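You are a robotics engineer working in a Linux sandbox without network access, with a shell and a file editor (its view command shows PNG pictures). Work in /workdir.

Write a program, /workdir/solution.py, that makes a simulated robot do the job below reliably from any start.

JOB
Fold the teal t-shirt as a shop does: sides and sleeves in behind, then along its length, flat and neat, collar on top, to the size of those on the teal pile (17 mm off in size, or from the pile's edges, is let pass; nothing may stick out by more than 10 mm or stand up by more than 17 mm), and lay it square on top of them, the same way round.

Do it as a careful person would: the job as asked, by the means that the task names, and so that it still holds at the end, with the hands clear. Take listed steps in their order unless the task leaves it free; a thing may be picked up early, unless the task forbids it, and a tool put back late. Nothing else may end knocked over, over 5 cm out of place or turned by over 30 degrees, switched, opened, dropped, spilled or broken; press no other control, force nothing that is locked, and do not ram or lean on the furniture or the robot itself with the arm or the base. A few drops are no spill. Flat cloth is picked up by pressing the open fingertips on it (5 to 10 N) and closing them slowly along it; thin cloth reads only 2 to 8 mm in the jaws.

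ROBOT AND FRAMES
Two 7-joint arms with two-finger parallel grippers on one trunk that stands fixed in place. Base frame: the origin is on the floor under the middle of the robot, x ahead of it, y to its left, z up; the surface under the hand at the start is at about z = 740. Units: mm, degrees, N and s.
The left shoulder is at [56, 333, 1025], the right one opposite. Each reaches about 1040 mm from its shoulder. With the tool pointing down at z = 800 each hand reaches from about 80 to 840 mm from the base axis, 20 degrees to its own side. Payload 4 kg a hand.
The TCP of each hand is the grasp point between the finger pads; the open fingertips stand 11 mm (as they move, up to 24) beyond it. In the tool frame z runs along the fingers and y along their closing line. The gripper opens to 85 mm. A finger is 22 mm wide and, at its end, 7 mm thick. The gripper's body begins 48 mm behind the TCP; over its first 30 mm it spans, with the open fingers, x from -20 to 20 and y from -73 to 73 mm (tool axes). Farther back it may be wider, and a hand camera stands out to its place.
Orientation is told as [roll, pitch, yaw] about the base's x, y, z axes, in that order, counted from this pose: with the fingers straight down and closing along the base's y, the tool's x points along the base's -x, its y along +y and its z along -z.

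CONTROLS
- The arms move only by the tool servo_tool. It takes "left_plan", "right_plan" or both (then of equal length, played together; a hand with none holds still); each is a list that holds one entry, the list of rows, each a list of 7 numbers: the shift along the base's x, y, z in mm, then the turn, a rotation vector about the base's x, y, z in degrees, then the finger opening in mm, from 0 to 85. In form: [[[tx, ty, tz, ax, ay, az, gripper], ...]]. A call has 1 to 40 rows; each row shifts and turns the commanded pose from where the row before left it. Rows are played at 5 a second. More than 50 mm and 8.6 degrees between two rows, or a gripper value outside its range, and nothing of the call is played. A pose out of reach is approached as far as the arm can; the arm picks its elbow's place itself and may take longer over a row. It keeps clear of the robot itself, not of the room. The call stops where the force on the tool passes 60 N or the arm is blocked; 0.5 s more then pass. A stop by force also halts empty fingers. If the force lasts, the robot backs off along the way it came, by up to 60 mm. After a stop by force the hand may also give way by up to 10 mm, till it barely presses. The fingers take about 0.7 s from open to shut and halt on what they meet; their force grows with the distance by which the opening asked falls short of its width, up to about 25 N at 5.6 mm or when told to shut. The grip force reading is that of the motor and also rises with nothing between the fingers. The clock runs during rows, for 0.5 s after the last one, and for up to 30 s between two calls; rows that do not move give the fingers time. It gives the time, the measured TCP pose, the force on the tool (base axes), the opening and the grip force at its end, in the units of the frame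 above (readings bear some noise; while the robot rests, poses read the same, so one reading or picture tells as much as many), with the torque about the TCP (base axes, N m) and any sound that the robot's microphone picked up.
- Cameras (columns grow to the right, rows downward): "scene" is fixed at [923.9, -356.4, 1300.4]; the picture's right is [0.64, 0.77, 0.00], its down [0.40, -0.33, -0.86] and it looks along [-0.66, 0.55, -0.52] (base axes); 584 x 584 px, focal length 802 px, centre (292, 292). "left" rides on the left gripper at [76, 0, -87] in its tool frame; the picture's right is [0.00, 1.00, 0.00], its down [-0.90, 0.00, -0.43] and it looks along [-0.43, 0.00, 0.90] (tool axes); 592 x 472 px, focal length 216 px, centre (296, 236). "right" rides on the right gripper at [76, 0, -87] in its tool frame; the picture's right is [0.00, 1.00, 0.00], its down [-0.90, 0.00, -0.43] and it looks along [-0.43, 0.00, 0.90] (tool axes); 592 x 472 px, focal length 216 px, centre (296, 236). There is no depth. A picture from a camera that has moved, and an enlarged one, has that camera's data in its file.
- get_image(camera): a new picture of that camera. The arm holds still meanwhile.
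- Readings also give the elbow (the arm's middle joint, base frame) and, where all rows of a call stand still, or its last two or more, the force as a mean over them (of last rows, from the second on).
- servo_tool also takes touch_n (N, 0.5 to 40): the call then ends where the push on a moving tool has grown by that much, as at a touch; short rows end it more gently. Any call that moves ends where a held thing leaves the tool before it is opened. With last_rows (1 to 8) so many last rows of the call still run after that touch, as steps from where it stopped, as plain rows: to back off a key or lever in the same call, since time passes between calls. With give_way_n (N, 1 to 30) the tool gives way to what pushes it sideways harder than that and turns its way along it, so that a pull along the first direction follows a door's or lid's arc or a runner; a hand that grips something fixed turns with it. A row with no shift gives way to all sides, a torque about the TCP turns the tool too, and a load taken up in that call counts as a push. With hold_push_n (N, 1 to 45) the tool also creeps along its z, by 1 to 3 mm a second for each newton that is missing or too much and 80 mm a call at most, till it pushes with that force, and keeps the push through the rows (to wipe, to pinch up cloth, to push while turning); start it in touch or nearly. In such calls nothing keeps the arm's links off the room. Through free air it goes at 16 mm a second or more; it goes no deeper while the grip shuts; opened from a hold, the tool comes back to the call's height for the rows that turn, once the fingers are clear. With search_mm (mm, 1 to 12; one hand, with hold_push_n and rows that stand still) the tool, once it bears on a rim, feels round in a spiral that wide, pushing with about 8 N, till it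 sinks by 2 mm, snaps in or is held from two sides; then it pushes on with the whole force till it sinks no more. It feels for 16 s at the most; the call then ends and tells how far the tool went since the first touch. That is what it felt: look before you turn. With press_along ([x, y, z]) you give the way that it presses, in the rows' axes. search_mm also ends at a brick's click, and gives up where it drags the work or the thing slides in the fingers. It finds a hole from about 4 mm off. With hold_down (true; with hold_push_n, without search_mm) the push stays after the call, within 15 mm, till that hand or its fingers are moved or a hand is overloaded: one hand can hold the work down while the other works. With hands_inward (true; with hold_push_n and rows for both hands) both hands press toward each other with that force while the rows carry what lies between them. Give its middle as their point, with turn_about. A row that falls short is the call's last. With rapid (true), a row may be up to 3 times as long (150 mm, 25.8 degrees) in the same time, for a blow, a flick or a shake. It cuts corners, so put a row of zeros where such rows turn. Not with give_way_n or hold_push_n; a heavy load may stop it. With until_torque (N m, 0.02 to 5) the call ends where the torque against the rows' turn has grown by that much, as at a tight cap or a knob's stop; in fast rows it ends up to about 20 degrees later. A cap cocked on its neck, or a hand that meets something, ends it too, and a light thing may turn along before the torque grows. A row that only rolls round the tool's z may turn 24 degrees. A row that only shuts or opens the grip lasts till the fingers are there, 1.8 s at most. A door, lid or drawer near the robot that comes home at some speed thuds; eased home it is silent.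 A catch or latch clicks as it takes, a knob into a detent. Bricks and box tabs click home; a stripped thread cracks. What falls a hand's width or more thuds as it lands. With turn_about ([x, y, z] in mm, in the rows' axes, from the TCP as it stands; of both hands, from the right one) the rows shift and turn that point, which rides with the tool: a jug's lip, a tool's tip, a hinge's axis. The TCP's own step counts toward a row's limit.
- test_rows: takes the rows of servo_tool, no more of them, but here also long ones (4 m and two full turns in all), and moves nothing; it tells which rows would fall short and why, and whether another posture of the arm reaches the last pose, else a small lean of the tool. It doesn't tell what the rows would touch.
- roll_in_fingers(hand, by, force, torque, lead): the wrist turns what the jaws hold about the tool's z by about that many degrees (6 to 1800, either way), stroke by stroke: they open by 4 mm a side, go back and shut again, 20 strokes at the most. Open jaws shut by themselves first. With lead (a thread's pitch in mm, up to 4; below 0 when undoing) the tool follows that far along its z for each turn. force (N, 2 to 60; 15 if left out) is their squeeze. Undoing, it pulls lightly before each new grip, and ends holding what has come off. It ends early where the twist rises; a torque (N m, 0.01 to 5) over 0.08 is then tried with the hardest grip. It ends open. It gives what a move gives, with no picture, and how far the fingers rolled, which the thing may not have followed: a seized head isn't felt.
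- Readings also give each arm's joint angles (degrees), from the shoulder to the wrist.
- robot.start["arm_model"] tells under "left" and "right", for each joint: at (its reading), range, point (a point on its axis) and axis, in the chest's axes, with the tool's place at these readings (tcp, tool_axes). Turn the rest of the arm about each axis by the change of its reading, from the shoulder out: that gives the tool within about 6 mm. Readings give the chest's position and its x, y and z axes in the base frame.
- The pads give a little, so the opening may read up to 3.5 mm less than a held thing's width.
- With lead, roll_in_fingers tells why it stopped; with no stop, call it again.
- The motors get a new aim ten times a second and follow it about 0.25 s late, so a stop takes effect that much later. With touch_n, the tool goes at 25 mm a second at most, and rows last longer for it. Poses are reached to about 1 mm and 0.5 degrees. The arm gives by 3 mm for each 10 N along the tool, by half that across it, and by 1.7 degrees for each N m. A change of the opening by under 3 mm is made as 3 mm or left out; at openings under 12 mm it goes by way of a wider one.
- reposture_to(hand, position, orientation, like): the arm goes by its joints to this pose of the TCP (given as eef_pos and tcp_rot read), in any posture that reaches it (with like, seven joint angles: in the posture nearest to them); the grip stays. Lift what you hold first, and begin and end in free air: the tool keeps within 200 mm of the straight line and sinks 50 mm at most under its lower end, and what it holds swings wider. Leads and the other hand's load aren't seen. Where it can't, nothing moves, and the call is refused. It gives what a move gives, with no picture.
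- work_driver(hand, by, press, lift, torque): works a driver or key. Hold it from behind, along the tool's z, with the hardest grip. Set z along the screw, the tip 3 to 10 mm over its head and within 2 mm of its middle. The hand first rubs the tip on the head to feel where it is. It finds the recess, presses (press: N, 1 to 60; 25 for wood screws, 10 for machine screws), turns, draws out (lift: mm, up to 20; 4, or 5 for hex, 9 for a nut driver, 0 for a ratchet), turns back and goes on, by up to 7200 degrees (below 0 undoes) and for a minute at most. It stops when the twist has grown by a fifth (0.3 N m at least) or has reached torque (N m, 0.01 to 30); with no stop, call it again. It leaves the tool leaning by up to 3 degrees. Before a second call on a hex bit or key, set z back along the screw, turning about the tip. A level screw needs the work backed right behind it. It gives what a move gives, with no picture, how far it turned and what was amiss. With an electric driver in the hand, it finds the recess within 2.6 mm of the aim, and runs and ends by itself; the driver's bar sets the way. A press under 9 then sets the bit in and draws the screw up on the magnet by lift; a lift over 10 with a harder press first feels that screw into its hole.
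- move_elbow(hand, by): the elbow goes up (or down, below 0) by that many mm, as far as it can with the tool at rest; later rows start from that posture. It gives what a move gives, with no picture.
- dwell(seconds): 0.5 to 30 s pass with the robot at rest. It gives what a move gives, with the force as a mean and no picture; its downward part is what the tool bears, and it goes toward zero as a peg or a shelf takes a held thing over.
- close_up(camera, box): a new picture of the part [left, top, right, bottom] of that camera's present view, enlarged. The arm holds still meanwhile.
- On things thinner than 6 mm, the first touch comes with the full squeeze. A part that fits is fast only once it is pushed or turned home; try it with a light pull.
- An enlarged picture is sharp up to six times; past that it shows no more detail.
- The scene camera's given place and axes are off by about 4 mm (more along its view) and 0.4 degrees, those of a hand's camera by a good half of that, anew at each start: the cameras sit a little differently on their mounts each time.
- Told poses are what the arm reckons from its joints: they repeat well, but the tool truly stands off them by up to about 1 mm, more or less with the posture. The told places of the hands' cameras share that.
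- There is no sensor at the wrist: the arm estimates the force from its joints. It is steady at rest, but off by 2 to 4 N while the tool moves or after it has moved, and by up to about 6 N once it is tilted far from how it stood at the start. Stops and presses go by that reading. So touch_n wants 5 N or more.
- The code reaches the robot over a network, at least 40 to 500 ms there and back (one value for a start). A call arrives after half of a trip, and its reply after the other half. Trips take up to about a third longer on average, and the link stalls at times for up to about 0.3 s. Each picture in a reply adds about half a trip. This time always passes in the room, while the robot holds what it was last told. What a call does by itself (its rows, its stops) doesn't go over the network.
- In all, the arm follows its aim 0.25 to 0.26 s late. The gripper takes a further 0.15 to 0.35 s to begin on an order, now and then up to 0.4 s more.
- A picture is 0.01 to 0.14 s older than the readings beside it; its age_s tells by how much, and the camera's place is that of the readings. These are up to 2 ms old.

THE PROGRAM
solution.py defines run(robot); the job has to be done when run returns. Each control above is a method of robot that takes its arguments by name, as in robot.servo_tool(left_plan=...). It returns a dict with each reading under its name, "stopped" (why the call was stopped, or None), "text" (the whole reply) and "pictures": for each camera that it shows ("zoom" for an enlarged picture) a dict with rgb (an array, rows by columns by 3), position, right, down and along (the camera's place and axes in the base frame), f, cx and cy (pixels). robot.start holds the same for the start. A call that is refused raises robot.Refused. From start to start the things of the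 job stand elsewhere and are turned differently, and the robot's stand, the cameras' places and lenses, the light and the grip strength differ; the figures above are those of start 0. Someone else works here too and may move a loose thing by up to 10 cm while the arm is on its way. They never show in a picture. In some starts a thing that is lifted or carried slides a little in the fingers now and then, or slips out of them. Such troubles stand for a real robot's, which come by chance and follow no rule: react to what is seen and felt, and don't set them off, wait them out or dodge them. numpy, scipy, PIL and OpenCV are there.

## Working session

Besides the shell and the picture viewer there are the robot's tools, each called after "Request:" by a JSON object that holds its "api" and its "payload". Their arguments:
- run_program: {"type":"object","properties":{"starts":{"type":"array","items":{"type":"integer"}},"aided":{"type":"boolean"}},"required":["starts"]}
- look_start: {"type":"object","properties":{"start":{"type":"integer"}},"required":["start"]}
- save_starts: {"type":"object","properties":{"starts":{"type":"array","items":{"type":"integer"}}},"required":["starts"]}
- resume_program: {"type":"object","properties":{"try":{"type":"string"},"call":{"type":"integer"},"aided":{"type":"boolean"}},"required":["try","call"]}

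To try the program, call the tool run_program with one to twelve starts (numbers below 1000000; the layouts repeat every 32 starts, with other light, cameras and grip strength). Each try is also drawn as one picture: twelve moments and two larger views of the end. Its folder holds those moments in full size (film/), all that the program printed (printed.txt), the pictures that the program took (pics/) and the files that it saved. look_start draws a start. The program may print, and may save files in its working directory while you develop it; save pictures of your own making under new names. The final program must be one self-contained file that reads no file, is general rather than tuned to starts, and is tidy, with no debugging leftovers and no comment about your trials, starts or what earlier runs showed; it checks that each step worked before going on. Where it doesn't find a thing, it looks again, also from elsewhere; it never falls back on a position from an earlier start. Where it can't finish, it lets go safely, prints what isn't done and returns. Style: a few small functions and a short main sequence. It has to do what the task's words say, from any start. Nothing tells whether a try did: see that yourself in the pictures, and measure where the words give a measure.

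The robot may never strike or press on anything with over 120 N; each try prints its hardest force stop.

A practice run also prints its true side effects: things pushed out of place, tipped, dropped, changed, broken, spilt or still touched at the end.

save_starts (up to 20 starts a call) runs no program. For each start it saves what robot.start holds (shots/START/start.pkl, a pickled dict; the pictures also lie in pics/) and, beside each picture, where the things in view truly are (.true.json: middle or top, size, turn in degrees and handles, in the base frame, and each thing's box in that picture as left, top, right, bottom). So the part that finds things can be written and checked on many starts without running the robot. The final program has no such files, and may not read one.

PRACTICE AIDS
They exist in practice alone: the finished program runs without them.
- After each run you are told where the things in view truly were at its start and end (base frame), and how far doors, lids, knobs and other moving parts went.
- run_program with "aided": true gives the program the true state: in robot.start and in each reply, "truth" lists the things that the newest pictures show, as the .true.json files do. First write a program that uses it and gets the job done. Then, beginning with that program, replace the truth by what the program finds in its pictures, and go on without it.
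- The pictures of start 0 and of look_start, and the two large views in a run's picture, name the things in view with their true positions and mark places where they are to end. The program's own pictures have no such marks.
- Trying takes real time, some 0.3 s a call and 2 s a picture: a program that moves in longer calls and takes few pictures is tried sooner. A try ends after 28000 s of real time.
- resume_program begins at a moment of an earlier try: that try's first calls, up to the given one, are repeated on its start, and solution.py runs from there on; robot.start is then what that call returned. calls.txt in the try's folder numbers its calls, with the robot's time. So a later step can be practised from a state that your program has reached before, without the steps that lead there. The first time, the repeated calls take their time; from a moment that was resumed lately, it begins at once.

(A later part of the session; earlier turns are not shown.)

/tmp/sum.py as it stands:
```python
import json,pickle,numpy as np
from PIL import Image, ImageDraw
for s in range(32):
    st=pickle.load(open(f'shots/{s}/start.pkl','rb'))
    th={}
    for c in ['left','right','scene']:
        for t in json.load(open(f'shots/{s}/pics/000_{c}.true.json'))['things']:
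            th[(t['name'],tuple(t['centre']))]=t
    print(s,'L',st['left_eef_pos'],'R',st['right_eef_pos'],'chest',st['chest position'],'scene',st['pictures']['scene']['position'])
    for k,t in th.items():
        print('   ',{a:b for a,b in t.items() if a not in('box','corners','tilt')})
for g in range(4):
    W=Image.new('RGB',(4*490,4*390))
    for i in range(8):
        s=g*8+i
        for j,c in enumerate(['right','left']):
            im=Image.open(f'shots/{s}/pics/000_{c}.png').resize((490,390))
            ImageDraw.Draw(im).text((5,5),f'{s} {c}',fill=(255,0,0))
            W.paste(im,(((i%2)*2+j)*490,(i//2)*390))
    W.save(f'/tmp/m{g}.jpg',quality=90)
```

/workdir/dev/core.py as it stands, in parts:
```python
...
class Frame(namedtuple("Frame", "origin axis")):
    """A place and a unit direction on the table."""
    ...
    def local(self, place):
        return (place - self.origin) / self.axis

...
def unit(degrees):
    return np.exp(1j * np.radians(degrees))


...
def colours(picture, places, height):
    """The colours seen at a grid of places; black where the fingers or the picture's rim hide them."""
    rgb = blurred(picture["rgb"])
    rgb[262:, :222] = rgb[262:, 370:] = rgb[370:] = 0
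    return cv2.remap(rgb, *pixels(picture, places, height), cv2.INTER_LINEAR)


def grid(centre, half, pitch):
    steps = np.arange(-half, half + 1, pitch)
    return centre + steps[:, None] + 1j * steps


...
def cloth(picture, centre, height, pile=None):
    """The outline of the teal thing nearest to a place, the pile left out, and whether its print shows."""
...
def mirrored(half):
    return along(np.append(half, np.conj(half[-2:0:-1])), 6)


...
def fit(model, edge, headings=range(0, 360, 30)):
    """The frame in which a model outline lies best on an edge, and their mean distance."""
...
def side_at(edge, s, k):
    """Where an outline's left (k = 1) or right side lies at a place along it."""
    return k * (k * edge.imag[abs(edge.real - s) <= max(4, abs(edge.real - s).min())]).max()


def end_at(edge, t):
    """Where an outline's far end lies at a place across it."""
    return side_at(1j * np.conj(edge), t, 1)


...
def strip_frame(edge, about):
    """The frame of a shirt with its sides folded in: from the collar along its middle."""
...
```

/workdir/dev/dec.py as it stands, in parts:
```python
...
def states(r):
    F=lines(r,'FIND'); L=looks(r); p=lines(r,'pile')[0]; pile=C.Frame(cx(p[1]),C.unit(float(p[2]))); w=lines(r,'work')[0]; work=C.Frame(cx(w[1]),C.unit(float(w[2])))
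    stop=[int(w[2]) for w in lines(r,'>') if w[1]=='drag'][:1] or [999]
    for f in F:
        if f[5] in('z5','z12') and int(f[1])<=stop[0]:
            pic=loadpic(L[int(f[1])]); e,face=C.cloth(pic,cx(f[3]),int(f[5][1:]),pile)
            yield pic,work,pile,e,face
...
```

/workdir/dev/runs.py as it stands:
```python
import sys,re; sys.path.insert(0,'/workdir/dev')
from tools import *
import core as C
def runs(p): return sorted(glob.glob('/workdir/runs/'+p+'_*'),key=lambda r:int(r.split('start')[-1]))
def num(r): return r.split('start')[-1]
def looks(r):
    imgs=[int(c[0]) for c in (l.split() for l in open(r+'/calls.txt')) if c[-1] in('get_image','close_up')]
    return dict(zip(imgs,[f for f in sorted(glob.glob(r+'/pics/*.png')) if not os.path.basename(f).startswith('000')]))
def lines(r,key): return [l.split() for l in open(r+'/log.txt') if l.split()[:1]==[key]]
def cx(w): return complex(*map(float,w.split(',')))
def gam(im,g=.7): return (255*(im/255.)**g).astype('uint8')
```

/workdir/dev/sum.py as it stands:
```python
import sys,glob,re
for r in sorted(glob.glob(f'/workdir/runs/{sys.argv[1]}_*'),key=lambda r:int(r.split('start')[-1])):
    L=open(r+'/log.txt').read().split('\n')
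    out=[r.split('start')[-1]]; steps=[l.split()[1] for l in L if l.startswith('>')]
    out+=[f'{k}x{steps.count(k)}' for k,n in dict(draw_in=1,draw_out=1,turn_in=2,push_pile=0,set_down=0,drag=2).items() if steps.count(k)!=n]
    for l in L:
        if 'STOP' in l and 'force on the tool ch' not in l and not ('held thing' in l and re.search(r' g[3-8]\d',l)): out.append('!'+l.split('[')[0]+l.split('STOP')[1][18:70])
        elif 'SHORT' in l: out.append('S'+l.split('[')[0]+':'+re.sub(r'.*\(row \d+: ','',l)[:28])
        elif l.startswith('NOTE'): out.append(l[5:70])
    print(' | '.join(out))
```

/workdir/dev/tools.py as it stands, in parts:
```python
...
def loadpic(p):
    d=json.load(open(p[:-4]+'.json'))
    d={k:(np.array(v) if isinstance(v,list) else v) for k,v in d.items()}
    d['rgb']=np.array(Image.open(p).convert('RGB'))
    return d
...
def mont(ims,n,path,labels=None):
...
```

Request:
{"api": "run_program", "payload": {"starts": [14,2,10,17,24,0,4,5,7,12,15,18], "aided": true}}

```text
start 14: the program ran to its end; ended at 486 s after 193 calls; force stops 0; side effects: none; picture: runs/032_start14/film.png
truly, at the start (base frame, mm): teal t-shirt middle [549.0, -19.0, 764.0], its own corners (two of the hem, then the upper outer ends) [[553.0, 11.0, 741.0], [534.0, -5.0, 741.0], [553.0, -74.0, 741.0], [480.0, 25.0, 747.0]], the middle of its top edge [606.0, -41.0, 750.0], 23% lying open; folded teal t-shirt middle [581.0, -392.0, 792.0], turned -94.0 degrees; folded teal t-shirt middle [586.0, -390.0, 771.0], turned -92.0 degrees; folded teal t-shirt middle [580.0, -398.0, 750.0], turned -95.0 degrees
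truly, at the end (base frame, mm): teal t-shirt middle [579.0, -389.0, 814.0], its own corners (two of the hem, then the upper outer ends) [[669.0, -369.0, 812.0], [663.0, -425.0, 813.0], [606.0, -354.0, 821.0], [571.0, -381.0, 810.0]], the middle of its top edge [695.0, -394.0, 805.0], 28% lying open; folded teal t-shirt middle [582.0, -393.0, 792.0], turned -94.0 degrees; folded teal t-shirt middle [587.0, -390.0, 771.0], turned -92.0 degrees; folded teal t-shirt middle [580.0, -398.0, 750.0], turned -95.0 degrees

start 2: the program ran to its end; ended at 431 s after 182 calls; force stops 0; side effects: none; picture: runs/032_start2/film.png
truly, at the start (base frame, mm): teal t-shirt middle [536.0, 100.0, 764.0], its own corners (two of the hem, then the upper outer ends) [[535.0, 131.0, 741.0], [519.0, 111.0, 741.0], [550.0, 48.0, 741.0], [460.0, 131.0, 747.0]], the middle of its top edge [596.0, 89.0, 750.0], 23% lying open; folded teal t-shirt middle [489.0, -298.0, 792.0], turned -80.0 degrees; folded teal t-shirt middle [495.0, -287.0, 771.0], turned -79.0 degrees; folded teal t-shirt middle [491.0, -294.0, 750.0], turned -81.0 degrees
truly, at the end (base frame, mm): teal t-shirt middle [479.0, -304.0, 815.0], its own corners (two of the hem, then the upper outer ends) [[568.0, -264.0, 810.0], [551.0, -329.0, 809.0], [478.0, -314.0, 807.0], [454.0, -285.0, 817.0]], the middle of its top edge [588.0, -276.0, 804.0], 29% lying open; folded teal t-shirt middle [490.0, -298.0, 792.0], turned -80.0 degrees; folded teal t-shirt middle [495.0, -287.0, 771.0], turned -79.0 degrees; folded teal t-shirt middle [491.0, -294.0, 750.0], turned -81.0 degrees
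Not done: the shirt is not square on the pile: its edges are [ 0. -0. -5. 15.] mm off

start 10: the program ran to its end; ended at 334 s after 104 calls; force stops 0; side effects: none; picture: runs/032_start10/film.png
truly, at the start (base frame, mm): teal t-shirt middle [616.0, 77.0, 764.0], its own corners (two of the hem, then the upper outer ends) [[607.0, 106.0, 741.0], [596.0, 83.0, 741.0], [641.0, 28.0, 741.0], [534.0, 89.0, 747.0]], the middle of its top edge [676.0, 79.0, 750.0], 23% lying open; folded teal t-shirt middle [642.0, -292.0, 792.0], turned -59.0 degrees; folded teal t-shirt middle [643.0, -290.0, 771.0], turned -58.0 degrees; folded teal t-shirt middle [642.0, -298.0, 750.0], turned -61.0 degrees
truly, at the end (base frame, mm): teal t-shirt middle [694.0, 120.0, 747.0], its own corners (two of the hem, then the upper outer ends) [[791.0, 186.0, 742.0], [850.0, -49.0, 742.0], [534.0, -68.0, 747.0], [652.0, 252.0, 741.0]], the middle of its top edge [517.0, 161.0, 743.0], 73% lying open; folded teal t-shirt middle [642.0, -292.0, 792.0], turned -59.0 degrees; folded teal t-shirt middle [643.0, -290.0, 771.0], turned -58.0 degrees; folded teal t-shirt middle [642.0, -298.0, 750.0], turned -61.0 degrees
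Not done: the shirt does not lie flat

start 17: the program ran to its end; ended at 285 s after 101 calls; force stops 0; side effects: none; picture: runs/032_start17/film.png
truly, at the start (base frame, mm): teal t-shirt middle [422.0, -47.0, 764.0], its own corners (two of the hem, then the upper outer ends) [[421.0, -16.0, 741.0], [405.0, -36.0, 741.0], [436.0, -99.0, 741.0], [346.0, -16.0, 747.0]], the middle of its top edge [482.0, -58.0, 750.0], 23% lying open; folded teal t-shirt middle [388.0, -338.0, 792.0], turned -100.0 degrees; folded teal t-shirt middle [394.0, -341.0, 771.0], turned -98.0 degrees; folded teal t-shirt middle [387.0, -346.0, 750.0], turned -101.0 degrees
truly, at the end (base frame, mm): teal t-shirt middle [536.0, 27.0, 749.0], its own corners (two of the hem, then the upper outer ends) [[668.0, 119.0, 742.0], [719.0, -139.0, 742.0], [417.0, -124.0, 741.0], [471.0, 196.0, 741.0]], the middle of its top edge [376.0, 58.0, 742.0], 75% lying open; folded teal t-shirt middle [388.0, -338.0, 792.0], turned -100.0 degrees; folded teal t-shirt middle [394.0, -341.0, 771.0], turned -98.0 degrees; folded teal t-shirt middle [387.0, -346.0, 750.0], turned -101.0 degrees
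Not done: the shirt does not lie flat

start 24: the program ran to its end; ended at 340 s after 116 calls; force stops 0; side effects: none; picture: runs/032_start24/film.png
truly, at the start (base frame, mm): teal t-shirt middle [592.0, 35.0, 764.0], its own corners (two of the hem, then the upper outer ends) [[588.0, 65.0, 741.0], [574.0, 44.0, 741.0], [610.0, -17.0, 741.0], [514.0, 60.0, 747.0]], the middle of its top edge [652.0, 28.0, 750.0], 23% lying open; folded teal t-shirt middle [548.0, -321.0, 792.0], turned -109.0 degrees; folded teal t-shirt middle [553.0, -320.0, 771.0], turned -108.0 degrees; folded teal t-shirt middle [546.0, -323.0, 750.0], turned -110.0 degrees
truly, at the end (base frame, mm): teal t-shirt middle [681.0, 68.0, 754.0], its own corners (two of the hem, then the upper outer ends) [[722.0, 96.0, 754.0], [772.0, 16.0, 749.0], [687.0, 112.0, 755.0], [710.0, 208.0, 743.0]], the middle of its top edge [747.0, -2.0, 754.0], 30% lying open; folded teal t-shirt middle [548.0, -321.0, 792.0], turned -109.0 degrees; folded teal t-shirt middle [553.0, -320.0, 771.0], turned -108.0 degrees; folded teal t-shirt middle [546.0, -323.0, 750.0], turned -110.0 degrees
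Not done: the shirt is not folded to size

start 0: the program ran to its end; ended at 257 s after 100 calls; force stops 0; side effects: none; picture: runs/032_start0/film.png
truly, at the start (base frame, mm): teal t-shirt middle [637.0, 127.0, 764.0], its own corners (two of the hem, then the upper outer ends) [[630.0, 157.0, 741.0], [618.0, 135.0, 741.0], [659.0, 77.0, 741.0], [557.0, 145.0, 747.0]], the middle of its top edge [698.0, 126.0, 750.0], 23% lying open; folded teal t-shirt middle [614.0, -264.0, 792.0], turned -116.0 degrees; folded teal t-shirt middle [619.0, -258.0, 771.0], turned -115.0 degrees; folded teal t-shirt middle [611.0, -261.0, 750.0], turned -118.0 degrees
truly, at the end (base frame, mm): teal t-shirt middle [763.0, 82.0, 758.0], its own corners (two of the hem, then the upper outer ends) [[824.0, 68.0, 750.0], [830.0, 45.0, 759.0], [766.0, 93.0, 773.0], [763.0, 124.0, 755.0]], the middle of its top edge [864.0, 71.0, 754.0], 25% lying open; folded teal t-shirt middle [614.0, -264.0, 792.0], turned -116.0 degrees; folded teal t-shirt middle [619.0, -258.0, 771.0], turned -115.0 degrees; folded teal t-shirt middle [611.0, -261.0, 750.0], turned -118.0 degrees
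Not done: the fingers do not hold all layers

start 4: the program ran to its end; ended at 270 s after 129 calls; force stops 0; side effects: none; picture: runs/032_start4/film.png
truly, at the start (base frame, mm): teal t-shirt middle [407.0, 77.0, 764.0], its own corners (two of the hem, then the upper outer ends) [[395.0, 106.0, 741.0], [386.0, 82.0, 741.0], [436.0, 32.0, 741.0], [324.0, 82.0, 747.0]], the middle of its top edge [467.0, 86.0, 750.0], 24% lying open; folded teal t-shirt middle [464.0, -221.0, 792.0], turned -67.0 degrees; folded teal t-shirt middle [467.0, -219.0, 771.0], turned -65.0 degrees; folded teal t-shirt middle [465.0, -224.0, 750.0], turned -68.0 degrees
truly, at the end (base frame, mm): teal t-shirt middle [459.0, -223.0, 814.0], its own corners (two of the hem, then the upper outer ends) [[535.0, -157.0, 810.0], [550.0, -228.0, 814.0], [455.0, -217.0, 810.0], [428.0, -188.0, 821.0]], the middle of its top edge [564.0, -184.0, 804.0], 28% lying open; folded teal t-shirt middle [465.0, -221.0, 792.0], turned -67.0 degrees; folded teal t-shirt middle [467.0, -218.0, 771.0], turned -65.0 degrees; folded teal t-shirt middle [465.0, -224.0, 750.0], turned -68.0 degrees

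start 5: the program ran to its end; ended at 372 s after 151 calls; force stops 0; side effects: none; picture: runs/032_start5/film.png
truly, at the start (base frame, mm): teal t-shirt middle [527.0, -171.0, 764.0], its own corners (two of the hem, then the upper outer ends) [[512.0, -144.0, 741.0], [506.0, -168.0, 741.0], [561.0, -213.0, 741.0], [444.0, -176.0, 747.0]], the middle of its top edge [585.0, -155.0, 750.0], 23% lying open; folded teal t-shirt middle [552.0, -578.0, 792.0], turned -70.0 degrees; folded teal t-shirt middle [555.0, -573.0, 771.0], turned -69.0 degrees; folded teal t-shirt middle [553.0, -579.0, 750.0], turned -71.0 degrees
truly, at the end (base frame, mm): teal t-shirt middle [539.0, -586.0, 815.0], its own corners (two of the hem, then the upper outer ends) [[616.0, -515.0, 809.0], [632.0, -587.0, 811.0], [525.0, -583.0, 808.0], [499.0, -530.0, 814.0]], the middle of its top edge [649.0, -553.0, 805.0], 28% lying open; folded teal t-shirt middle [547.0, -581.0, 792.0], turned -68.0 degrees; folded teal t-shirt middle [551.0, -580.0, 771.0], turned -67.0 degrees; folded teal t-shirt middle [547.0, -581.0, 750.0], turned -67.0 degrees

start 7: the program ran to its end; ended at 296 s after 127 calls; force stops 0; side effects: none; picture: runs/032_start7/film.png
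truly, at the start (base frame, mm): teal t-shirt middle [618.0, 137.0, 764.0], its own corners (two of the hem, then the upper outer ends) [[610.0, 167.0, 741.0], [598.0, 145.0, 741.0], [641.0, 89.0, 741.0], [536.0, 152.0, 747.0]], the middle of its top edge [678.0, 138.0, 750.0], 23% lying open; folded teal t-shirt middle [566.0, -316.0, 792.0], turned -106.0 degrees; folded teal t-shirt middle [571.0, -317.0, 771.0], turned -105.0 degrees; folded teal t-shirt middle [564.0, -319.0, 750.0], turned -108.0 degrees
truly, at the end (base frame, mm): teal t-shirt middle [562.0, -313.0, 814.0], its own corners (two of the hem, then the upper outer ends) [[649.0, -321.0, 818.0], [629.0, -376.0, 811.0], [580.0, -294.0, 822.0], [544.0, -317.0, 809.0]], the middle of its top edge [671.0, -335.0, 804.0], 28% lying open; folded teal t-shirt middle [567.0, -317.0, 792.0], turned -106.0 degrees; folded teal t-shirt middle [572.0, -317.0, 771.0], turned -105.0 degrees; folded teal t-shirt middle [564.0, -319.0, 750.0], turned -108.0 degrees

start 12: the program ran to its end; ended at 324 s after 135 calls; force stops 0; side effects: none; picture: runs/032_start12/film.png
truly, at the start (base frame, mm): teal t-shirt middle [501.0, -271.0, 764.0], its own corners (two of the hem, then the upper outer ends) [[498.0, -241.0, 741.0], [483.0, -261.0, 741.0], [517.0, -323.0, 741.0], [423.0, -244.0, 747.0]], the middle of its top edge [561.0, -280.0, 750.0], 24% lying open; folded teal t-shirt middle [561.0, -654.0, 792.0], turned -59.0 degrees; folded teal t-shirt middle [562.0, -651.0, 771.0], turned -58.0 degrees; folded teal t-shirt middle [561.0, -660.0, 750.0], turned -61.0 degrees
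truly, at the end (base frame, mm): teal t-shirt middle [550.0, -662.0, 814.0], its own corners (two of the hem, then the upper outer ends) [[613.0, -585.0, 816.0], [634.0, -667.0, 811.0], [565.0, -663.0, 809.0], [518.0, -678.0, 810.0]], the middle of its top edge [637.0, -582.0, 813.0], 29% lying open; folded teal t-shirt middle [562.0, -660.0, 771.0], turned -58.0 degrees; folded teal t-shirt middle [557.0, -658.0, 750.0], turned -58.0 degrees

start 15: the program ran to its end; ended at 327 s after 143 calls; force stops 0; side effects: none; picture: runs/032_start15/film.png
truly, at the start (base frame, mm): teal t-shirt middle [556.0, 79.0, 764.0], its own corners (two of the hem, then the upper outer ends) [[561.0, 109.0, 741.0], [541.0, 93.0, 741.0], [557.0, 24.0, 741.0], [488.0, 126.0, 747.0]], the middle of its top edge [611.0, 54.0, 750.0], 23% lying open; folded teal t-shirt middle [575.0, -151.0, 792.0], turned -104.0 degrees; folded teal t-shirt middle [581.0, -153.0, 771.0], turned -103.0 degrees; folded teal t-shirt middle [574.0, -156.0, 750.0], turned -106.0 degrees
truly, at the end (base frame, mm): teal t-shirt middle [569.0, -142.0, 815.0], its own corners (two of the hem, then the upper outer ends) [[623.0, -132.0, 821.0], [638.0, -199.0, 812.0], [609.0, -120.0, 826.0], [564.0, -91.0, 814.0]], the middle of its top edge [681.0, -166.0, 804.0], 28% lying open; folded teal t-shirt middle [576.0, -152.0, 792.0], turned -104.0 degrees; folded teal t-shirt middle [581.0, -153.0, 771.0], turned -103.0 degrees; folded teal t-shirt middle [574.0, -156.0, 750.0], turned -106.0 degrees

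start 18: the program ran to its end; ended at 305 s after 135 calls; force stops 0; side effects: none; picture: runs/032_start18/film.png
truly, at the start (base frame, mm): teal t-shirt middle [573.0, -210.0, 764.0], its own corners (two of the hem, then the upper outer ends) [[561.0, -181.0, 741.0], [552.0, -205.0, 741.0], [603.0, -255.0, 741.0], [490.0, -205.0, 747.0]], the middle of its top edge [633.0, -201.0, 750.0], 23% lying open; folded teal t-shirt middle [635.0, -624.0, 792.0], turned -89.0 degrees; folded teal t-shirt middle [642.0, -617.0, 771.0], turned -88.0 degrees; folded teal t-shirt middle [635.0, -626.0, 750.0], turned -90.0 degrees
truly, at the end (base frame, mm): teal t-shirt middle [625.0, -617.0, 814.0], its own corners (two of the hem, then the upper outer ends) [[717.0, -585.0, 812.0], [719.0, -658.0, 814.0], [654.0, -601.0, 808.0], [586.0, -568.0, 811.0]], the middle of its top edge [737.0, -606.0, 806.0], 28% lying open; folded teal t-shirt middle [639.0, -623.0, 792.0], turned -87.0 degrees; folded teal t-shirt middle [648.0, -623.0, 771.0], turned -87.0 degrees; folded teal t-shirt middle [643.0, -608.0, 750.0], turned -85.0 degrees
```

```bash
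cd /workdir/dev; python3 sum.py 032 | sed 's/![0-9]*(right hand): the held thing left the tool; the comm | //g' | cut -c1-360; python3 - <<'P'
from runs import *
ims=[]
for n in (14,2,24,10,17):
    r=f'/workdir/runs/032_start{n}'; L=looks(r)
    F=[w for w in lines(r,'FIND') if w[5] in('z5','z9','z14')][:10]
    for w in F:
        ims.append(cv2.resize(cv2.imread(L[int(w[1])])[20:320,140:460,::-1],(160,150)))
    ims+= [ims[-1]*0]*(10-len(F))
mont(ims,10,'/tmp/o.jpg')
P
```

```text
0 | set_downx1 | W 170 175 173 173 179 168 | P 224x 183 181 178 | behind left | P 214x 185 186 188 | behind left | P 213x 187 196 186 | behind left | TROUBLE the fingers do not hold all layers
2 | draw_inx5 | draw_outx2 | set_downx2 | drop right | TROUBLE the shirt slipped from the fingers | S105:the arm would meet the other | W 177 177 176 179 176 170 | P 223x 179 180 182 | L -116..110 93/102 91/105 91/99 max 93/106 pile+1-4 z852 | H -16,21 15 (19) | F -117..114 90/101 93/105 96/99 max 96/106 pile+2-4 z842 | TROUBLE the shirt is not square on the
4 | W 168 173 171 171 177 174 | P 219x 179 182 180 | L -109..109 96/96 92/94 91/93 max 96/97 pile+0-4 z847 | H -12,24 11 (12) | F -108..113 97/92 96/93 94/90 max 97/94 pile+1-4 z835
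5 | draw_outx2 | push_pilex2 | W 164 167 168 171 179 179 | P 219x 179 180 185 | L -118..106 89/96 94/100 97/89 max 98/100 pile+3-1 z849 | H -26,72 13 (14) | F -117..112 88/94 90/99 93/94 max 93/100 pile+0-2 z837
7 | W 168 173 168 173 176 171 | P 221x 174 176 179 | L -107..114 92/92 99/90 100/85 max 101/92 pile-2-2 z847 | H 2,0 9 (12) | F -109..117 92/90 98/87 99/84 max 100/90 pile-1-2 z835
10 | draw_inx3 | draw_outx6 | turn_inx0 | set_downx2 | dragx0 | drop right | TROUBLE the shirt slipped from the fingers | TROUBLE the shirt does not lie flat
12 | push_pilex2 | W 171 174 173 174 177 171 | P 225x 177 179 179 | L -114..108 97/95 100/95 98/92 max 100/96 pile+3-2 z844 | H -29,-72 5 (12) | F -115..114 97/91 101/93 98/92 max 102/95 pile+0-5 z835
14 | draw_inx7 | set_downx1 | drop left | TROUBLE the shirt slipped from the fingers | W 174 177 174 174 176 168 | P 214x 176 176 179 | L -104..119 93/91 93/90 102/84 max 103/91 pile-5-2 z847 | H 20,37 15 (11) | F -104..121 91/91 94/90 102/87 max 102/92 pile-4-2 z834
15 | W 159 162 165 171 173 165 | P 220x 176 174 174 | L -115..107 97/84 96/87 95/90 max 97/92 pile+2+1 z849 | H 4,32 17 (15) | H 5,31 15 (14) | F -115..112 98/83 95/87 99/87 max 99/88 pile+3-0 z837
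17 | draw_outx8 | turn_inx0 | set_downx2 | dragx0 | drop right | TROUBLE the shirt slipped from the fingers | TROUBLE the shirt does not lie flat
18 | push_pilex2 | W 168 173 173 176 179 176 | P 217x 183 185 189 | L -116..102 95/95 97/95 98/88 max 98/97 pile+2-0 z848 | H -35,44 12 (15) | F -118..105 94/91 97/93 96/92 max 98/95 pile+3+0 z838
24 | draw_inx4 | turn_inx3 | set_downx2 | drop left | TROUBLE the shirt slipped from the fingers | W 195 203 184 188 183 124 | P 208x 195 200 237 | TROUBLE the shirt is not folded to size
```

View /tmp/o.jpg

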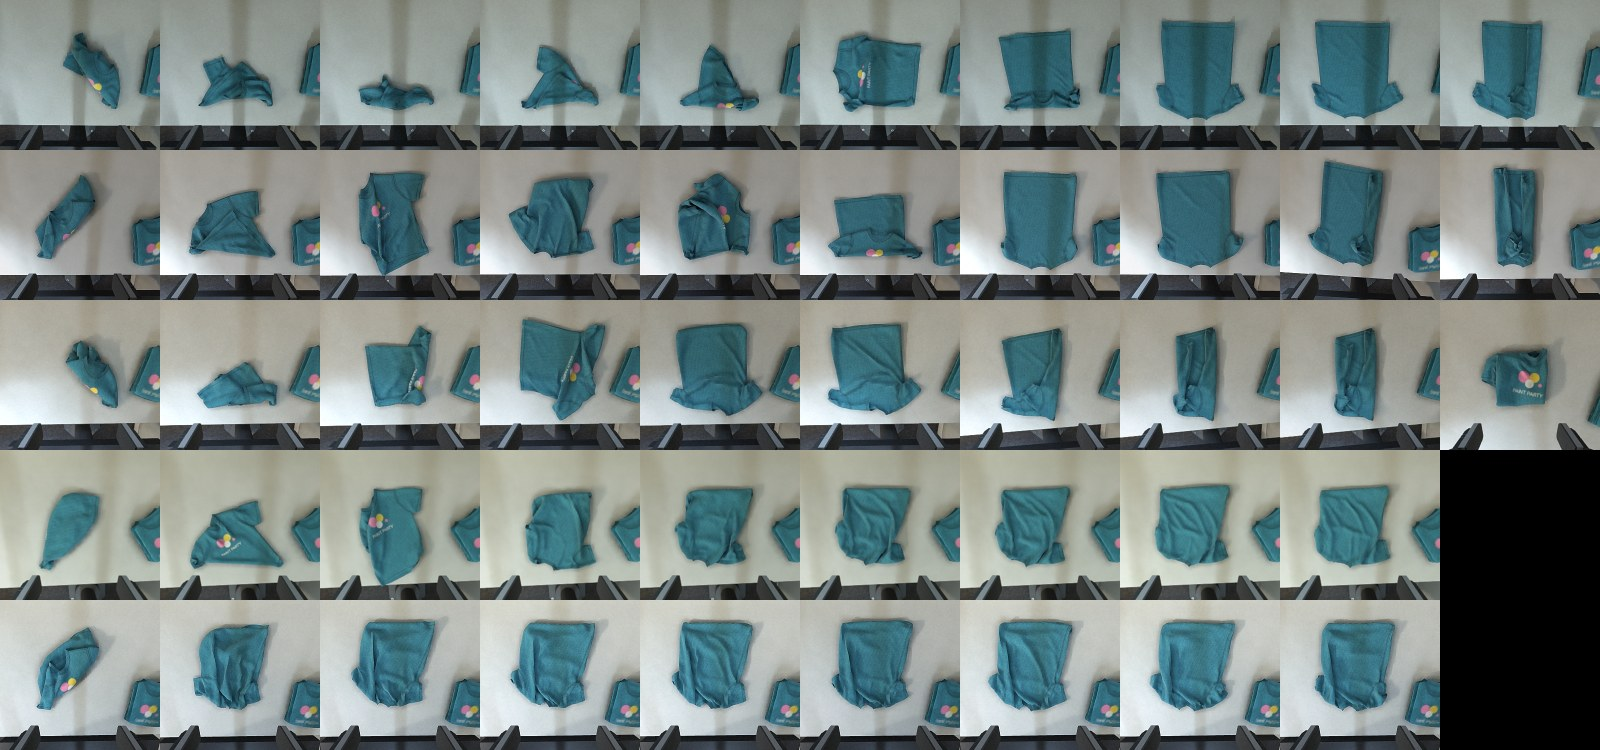

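```bash
cd /workdir/dev; sed -n '/> fold_length/,$p' ../runs/032_start0/log.txt | cut -c1-190 | sed 's/ j[-0-9,]*//g' | head -28; python3 - <<'P'
from runs import *
r='/workdir/runs/032_start0'; L=looks(r); ks=sorted(L)[-7:]; print(ks)
ims=[]
for k in ks[1:]:
    im=cv2.imread(L[k])[:,:,::-1]; z=loadpic(L[k])['position'][2]
    ims.append(gam(cv2.resize(im[130:290,215:375] if z>1050 else im[170:400,180:410],(260,260))))
r='/workdir/runs/032_start7'; L=looks(r); k0=[int(w[2]) for w in lines(r,'>') if w[1]=='take_packet'][0]
for k in [k for k in sorted(L) if k>k0][:3]:
    im=cv2.imread(L[k])[:,:,::-1]; z=loadpic(L[k])['position'][2]
    ims.append(gam(cv2.resize(im[130:290,215:375] if z>1050 else im[170:400,180:410],(260,260))))
mont(ims,6,'/tmp/o.jpg')
P
```

```text
> fold_length 55
56[164|1533] L 458,213,31,-159,t23 F-1,3,1 g40.5/0 R 445,44,32,151,t23 F0,3,1 g40.5/0 
57[167|1569] L 458,213,8,-159,t23 F0,3,3 g40.5/0 R 446,44,1,151,t23 F-3,1,6 g40.7/0 
58[169|1603] L 458,213,2,-159,t23 F-1,3,6 g40.7/0 R 446,44,1,151,t23 F-3,1,7 g40.7/1 
59[172|1659] L 457,193,3,-159,t23 F-0,4,7 g3.6/25 R 448,64,2,151,t23 F-2,-1,7 g4.3/6 
60[172|1675] L 456,194,13,-159,t23 F-0,2,1 g3.6/25 R 447,63,10,151,t23 F-1,1,-2 g4.3/6 
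61[180|1821] L 834,170,11,-4,t31 F-1,1,1 g3.2/25 R 825,34,12,-4,t31 F-2,-2,-0 g4.1/6 
62[183|1863] L 834,186,120,-4,t31 F-1,1,2 g36.4/0 R 823,18,119,-4,t31 F-3,-1,-2 g36.4/0 
> fetch_pile 62
63[186|1867] L 498,333,290,0,t9 F1,1,1 g85.3/0 R 554,-260,321,-1,t9 F-2,-0,1 g85.3/0 
  FIND 64 right 613,-260 h-1 z53 face True s -126..116 t -115..112 [[808, 145, 753], [835, 55, 748], [766, 113, 775], [739, 106, 754], [857, 97, 742]] 784.0
pile 613,-261 -25.2
> take_packet 64
65[188|1871] L 684,112,329,-4,t15 F-0,2,1 g85.3/0 R 498,-332,289,-0,t9 F-2,2,0 g85.3/0 
  FIND 66 left 743,108 h-4 z14 face True s -97..127 t -91..94 [[808, 145, 753], [835, 55, 748], [766, 113, 775], [739, 106, 754], [857, 97, 742]] 784.0
NOTE P 224x 183 181 178
67[193|1879] L 817,174,40,-4,t26 F-1,2,1 g69.2/0 R 806,32,39,-4,t28 F-3,-1,-1 g69.2/0 
68[196|1920] L 817,174,1,-4,t26 F-2,1,6 g69.6/0 R 807,30,-1,-4,t28 F-4,-2,7 g70.8/2 
69[198|1962] L 818,176,-1,-4,t26 F-3,3,8 g70.8/2 R 808,29,-3,-4,t28 F-2,-2,8 g71.3/3 
70[200|2027] L 821,159,4,-4,t26 F-1,0,8 g5.2/18 R 813,49,4,-4,t29 F-0,2,9 g8.0/24 
71[201|2045] L 819,160,9,-4,t26 F-0,-1,2 g5.2/17 R 811,48,8,-4,t29 F-1,2,2 g7.6/23 
72[202|2080] L 793,160,78,-4,t30 F-2,-2,-0 g4.8/17 R 784,46,76,-4,t29 F-2,2,1 g7.1/22 
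73[204|2121] L 792,162,79,-5,t30 F-2,-2,2 g4.8/17 R 782,46,78,-4,t30 F-1,4,-0 g7.1/22 STOP stopped in row 5 (right hand): the force on the tool changed by as muc
NOTE behind left
75[205|2149] L 819,160,14,-4,t30 F-3,-2,2 g4.8/17 R 812,46,14,-4,t29 F-5,1,1 g7.1/22 
76[209|2184] L 821,185,122,-4,t30 F-1,1,1 g40.0/0 R 809,21,120,-4,t29 F-2,-1,0 g40.5/0 
77[212|2187] L 682,113,330,-4,t15 F0,1,0 g84.8/0 R 497,-334,290,-0,t9 F0,2,-1 g85.3/0 
  FIND 78 left 743,108 h-4 z14 face True s -86..128 t -105..91 [[819, 108, 749], [836, 52, 754], [767, 105, 774], [747, 106, 757], [858, 88, 742]] 784.0
[64, 66, 74, 78, 85, 89, 97]
```

View /tmp/o.jpg

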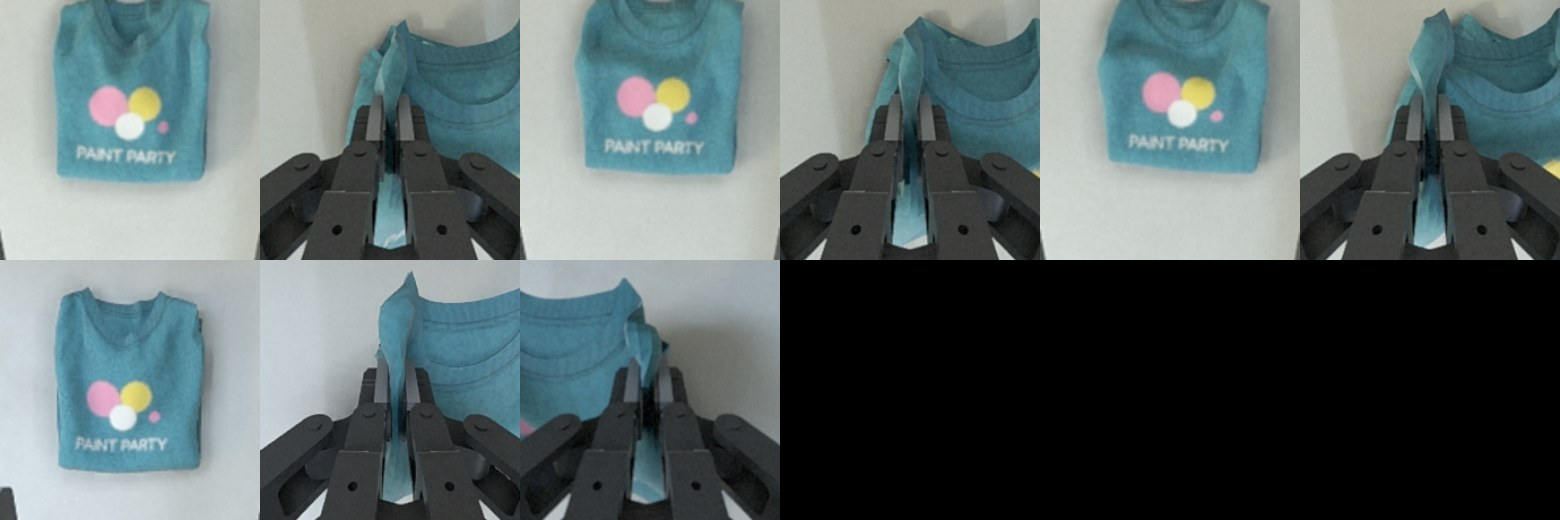

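```bash
cd /workdir/dev; python3 - <<'P'
from runs import *
ims=[]
for n in (0,7,18):
    r=f'/workdir/runs/032_start{n}'; L=looks(r)
    F=lines(r,'FIND'); f9=[w for w in F if w[5]=='z9'][-1]; f14=[w for w in F if w[5]=='z14'][0]
    txt=open(r+'/log.txt').read().split('> take_packet')[1]
    m=re.findall(r'L (-?\d+),(-?\d+),(-?\d+),.*g([\d.]+)/\d+.* R (-?\d+),(-?\d+),(-?\d+),.*g([\d.]+)/',txt)[1]
    c=(int(m[0])+int(m[4]))/2+.5j*(int(m[1])+int(m[5])); P=C.grid(c-40,130,.6)[::-1,::-1]
    e=C.cloth(loadpic(L[int(f9[1])]),cx(f9[3]),9)[0]
    for f,z in ((f9,6),(f14,14)):
        im=gam(C.colours(loadpic(L[int(f[1])]),P,z).clip(0,255)).copy()
        px=lambda p:(int((P[0,0].imag-p.imag)/.6),int((P[0,0].real-p.real)/.6))
        for x,y,g in ((m[0],m[1],m[3]),(m[4],m[5],m[7])):
            for k in (1,-1): cv2.circle(im,px(complex(int(x),int(y))+k*.5j*float(g)),4,(255,0,0),-1)
        if z==14:
            for p in e[::2]: cv2.circle(im,px(p),0,(255,255,0),-1)
        ims.append(cv2.resize(im,(260,260),interpolation=cv2.INTER_AREA))
mont(ims,6,'/tmp/o.jpg')
P
grep -h "behind" ../runs/0[23]*/log.txt | sort | uniq -c; grep -l behind ../runs/0[23]*/log.txt; for f in ../runs/03[012]*/log.txt; do sed -n '/> take_packet/,/> stack/p' $f | grep STOP | head -1 | grep -o ',t[0-9]* F\S* g[0-9.]*' | sed 's/ F\S* / /' | tr '\n' ' '; echo -n "| "; done
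```

```text
      6 NOTE behind left
../runs/027_start42/log.txt
../runs/027_start58/log.txt
../runs/032_start0/log.txt
,t30 g6.7 ,t29 g6.3 | ,t30 g8.1 ,t30 g6.4 | ,t29 g8.4 ,t30 g9.2 | ,t30 g6.5 ,t30 g6.8 | ,t30 g8.1 ,t30 g6.0 | ,t30 g6.4 ,t30 g6.8 | ,t30 g8.4 ,t30 g5.2 | ,t30 g8.0 ,t30 g7.2 | ,t30 g5.2 ,t30 g6.5 | ,t30 g6.4 ,t32 g6.4 | | ,t30 g6.8 ,t30 g5.5 | | ,t30 g8.4 ,t30 g5.9 | | ,t30 g7.1 ,t30 g6.8 | | | | ,t30 g6.8 ,t30 g6.8 | ,t30 g7.2 ,t30 g5.5 | ,t30 g6.0 ,t30 g6.4 | ,t30 g8.5 ,t29 g6.7 | ,t30 g7.2 ,t30 g7.6 | ,t30 g4.8 ,t30 g7.1 | | ,t30 g9.0 ,t30 g5.8 | ,t30 g7.3 ,t29 g6.8 | ,t30 g6.7 ,t30 g7.1 | | ,t30 g8.4 ,t30 g6.4 | ,t30 g7.7 ,t30 g6.8 | | ,t30 g6.8 ,t30 g6.4 | ,t30 g7.0 ,t30 g5.8 | ,t30 g4.8 ,t30 g6.0 | 
```

View /tmp/o.jpg

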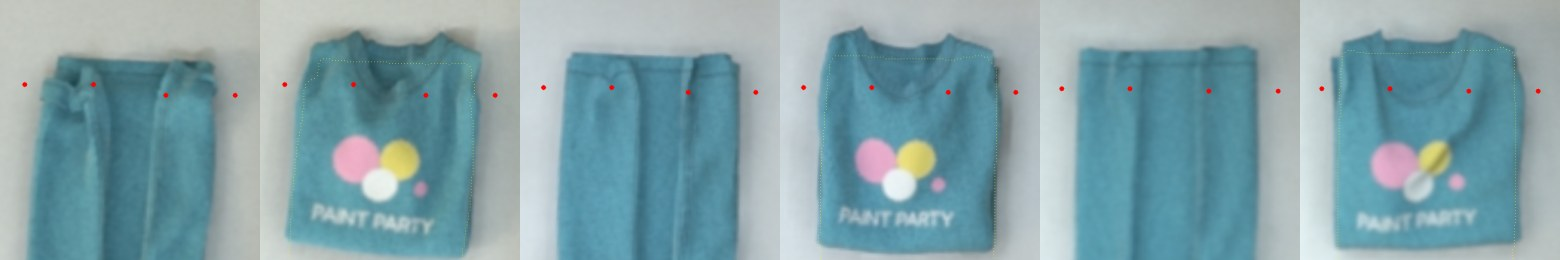

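```bash
cd /workdir/dev; python3 - <<'P'
from dec import *
for t in ('027','028','030','031','032'):
  o=[];p=[]
  for r in runs(t):
    F=lines(r,'FIND'); L=looks(r); pl=lines(r,'pile')[0]; pile=C.Frame(cx(pl[1]),C.unit(float(pl[2]))); w=lines(r,'work')[0]; work=C.Frame(cx(w[1]),C.unit(float(w[2])))
    f9=[w for w in F if w[5]=='z9']
    if not f9: continue
    e=C.cloth(loadpic(L[int(f9[-1][1])]),cx(f9[-1][3]),9,pile)[0]; q=C.strip_frame(e,work).local(e); end=C.end_at(q,0)
    d=[end-C.end_at(q,C.side_at(q,end-45,k)-12*k) for k in (1,-1)]
    o.append(f'{num(r)}:{d[0]:.0f}/{d[1]:.0f}')
    S=list(states(r))[-1]; l=work.local(S[3]); g=[]
    for k in (1,-1):
        s=C.end_at(l,C.side_at(l,l.real.max()-70,k)-70*k); c=s+1j*C.side_at(l,s-70,k); g.append(abs(l-c).min())
    p.append(f'{num(r)}:{max(g):.0f},{C.fit(C.mirrored(C.SHIRT),l,(0,))[1]:.1f}')
  print(*o); print('    ',*p)
P
```

```text
37:-4/-1 42:-4/1 44:2/-7 45:-3/-4 47:1/-5 50:-5/1 51:-1/1 54:-2/-1 58:-4/-2 59:-2/-3 60:3/-5
     37:13,3.9 42:12,4.8 44:9,9.5 45:12,5.8 47:10,4.2 50:9,6.8 51:6,5.0 54:5,4.4 58:14,4.5 59:11,4.6 60:19,6.5
1:-3/-3 6:1/-5 8:-8/-9 11:2/-7 20:2/-10 21:-1/-5 23:-6/-3 29:0/-3 30:-1/-6 68:-4/-0 76:-1/-4 83:-5/-2
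     1:11,5.1 6:8,4.3 8:12,6.1 11:12,4.4 20:7,3.8 21:22,4.7 23:10,4.4 29:10,5.4 30:10,4.8 68:9,3.6 76:15,4.3 83:16,4.9
2:-5/-3 9:-2/-4 10:1/-5 13:1/-7 14:-2/-1 16:-1/-6 17:-2/-4 24:1/-4 25:-7/-5 27:-1/-1 28:0/-3
     2:11,5.1 9:5,4.5 10:12,4.5 13:11,4.7 14:4,4.9 16:6,4.6 17:11,4.7 24:5,4.6 25:4,5.6 27:16,5.2 28:17,5.5
9:-8/-6 13:-4/-2 16:-5/-2 25:0/-7 27:-1/-1 28:-3/-4 31:-1/-3
     9:3,5.9 13:3,5.0 16:9,4.7 25:6,5.1 27:10,4.1 28:3,3.8 31:13,5.1
0:0/-5 2:-8/-1 4:-2/-4 5:-4/-4 7:-1/-4 12:-6/1 14:-7/-5 15:-1/-2 18:-2/-4 24:18/-11
     0:18,4.9 2:9,6.3 4:13,4.3 5:12,6.4 7:13,3.9 12:7,4.6 14:9,3.7 15:6,6.6 18:4,4.8 24:18,7.7
```

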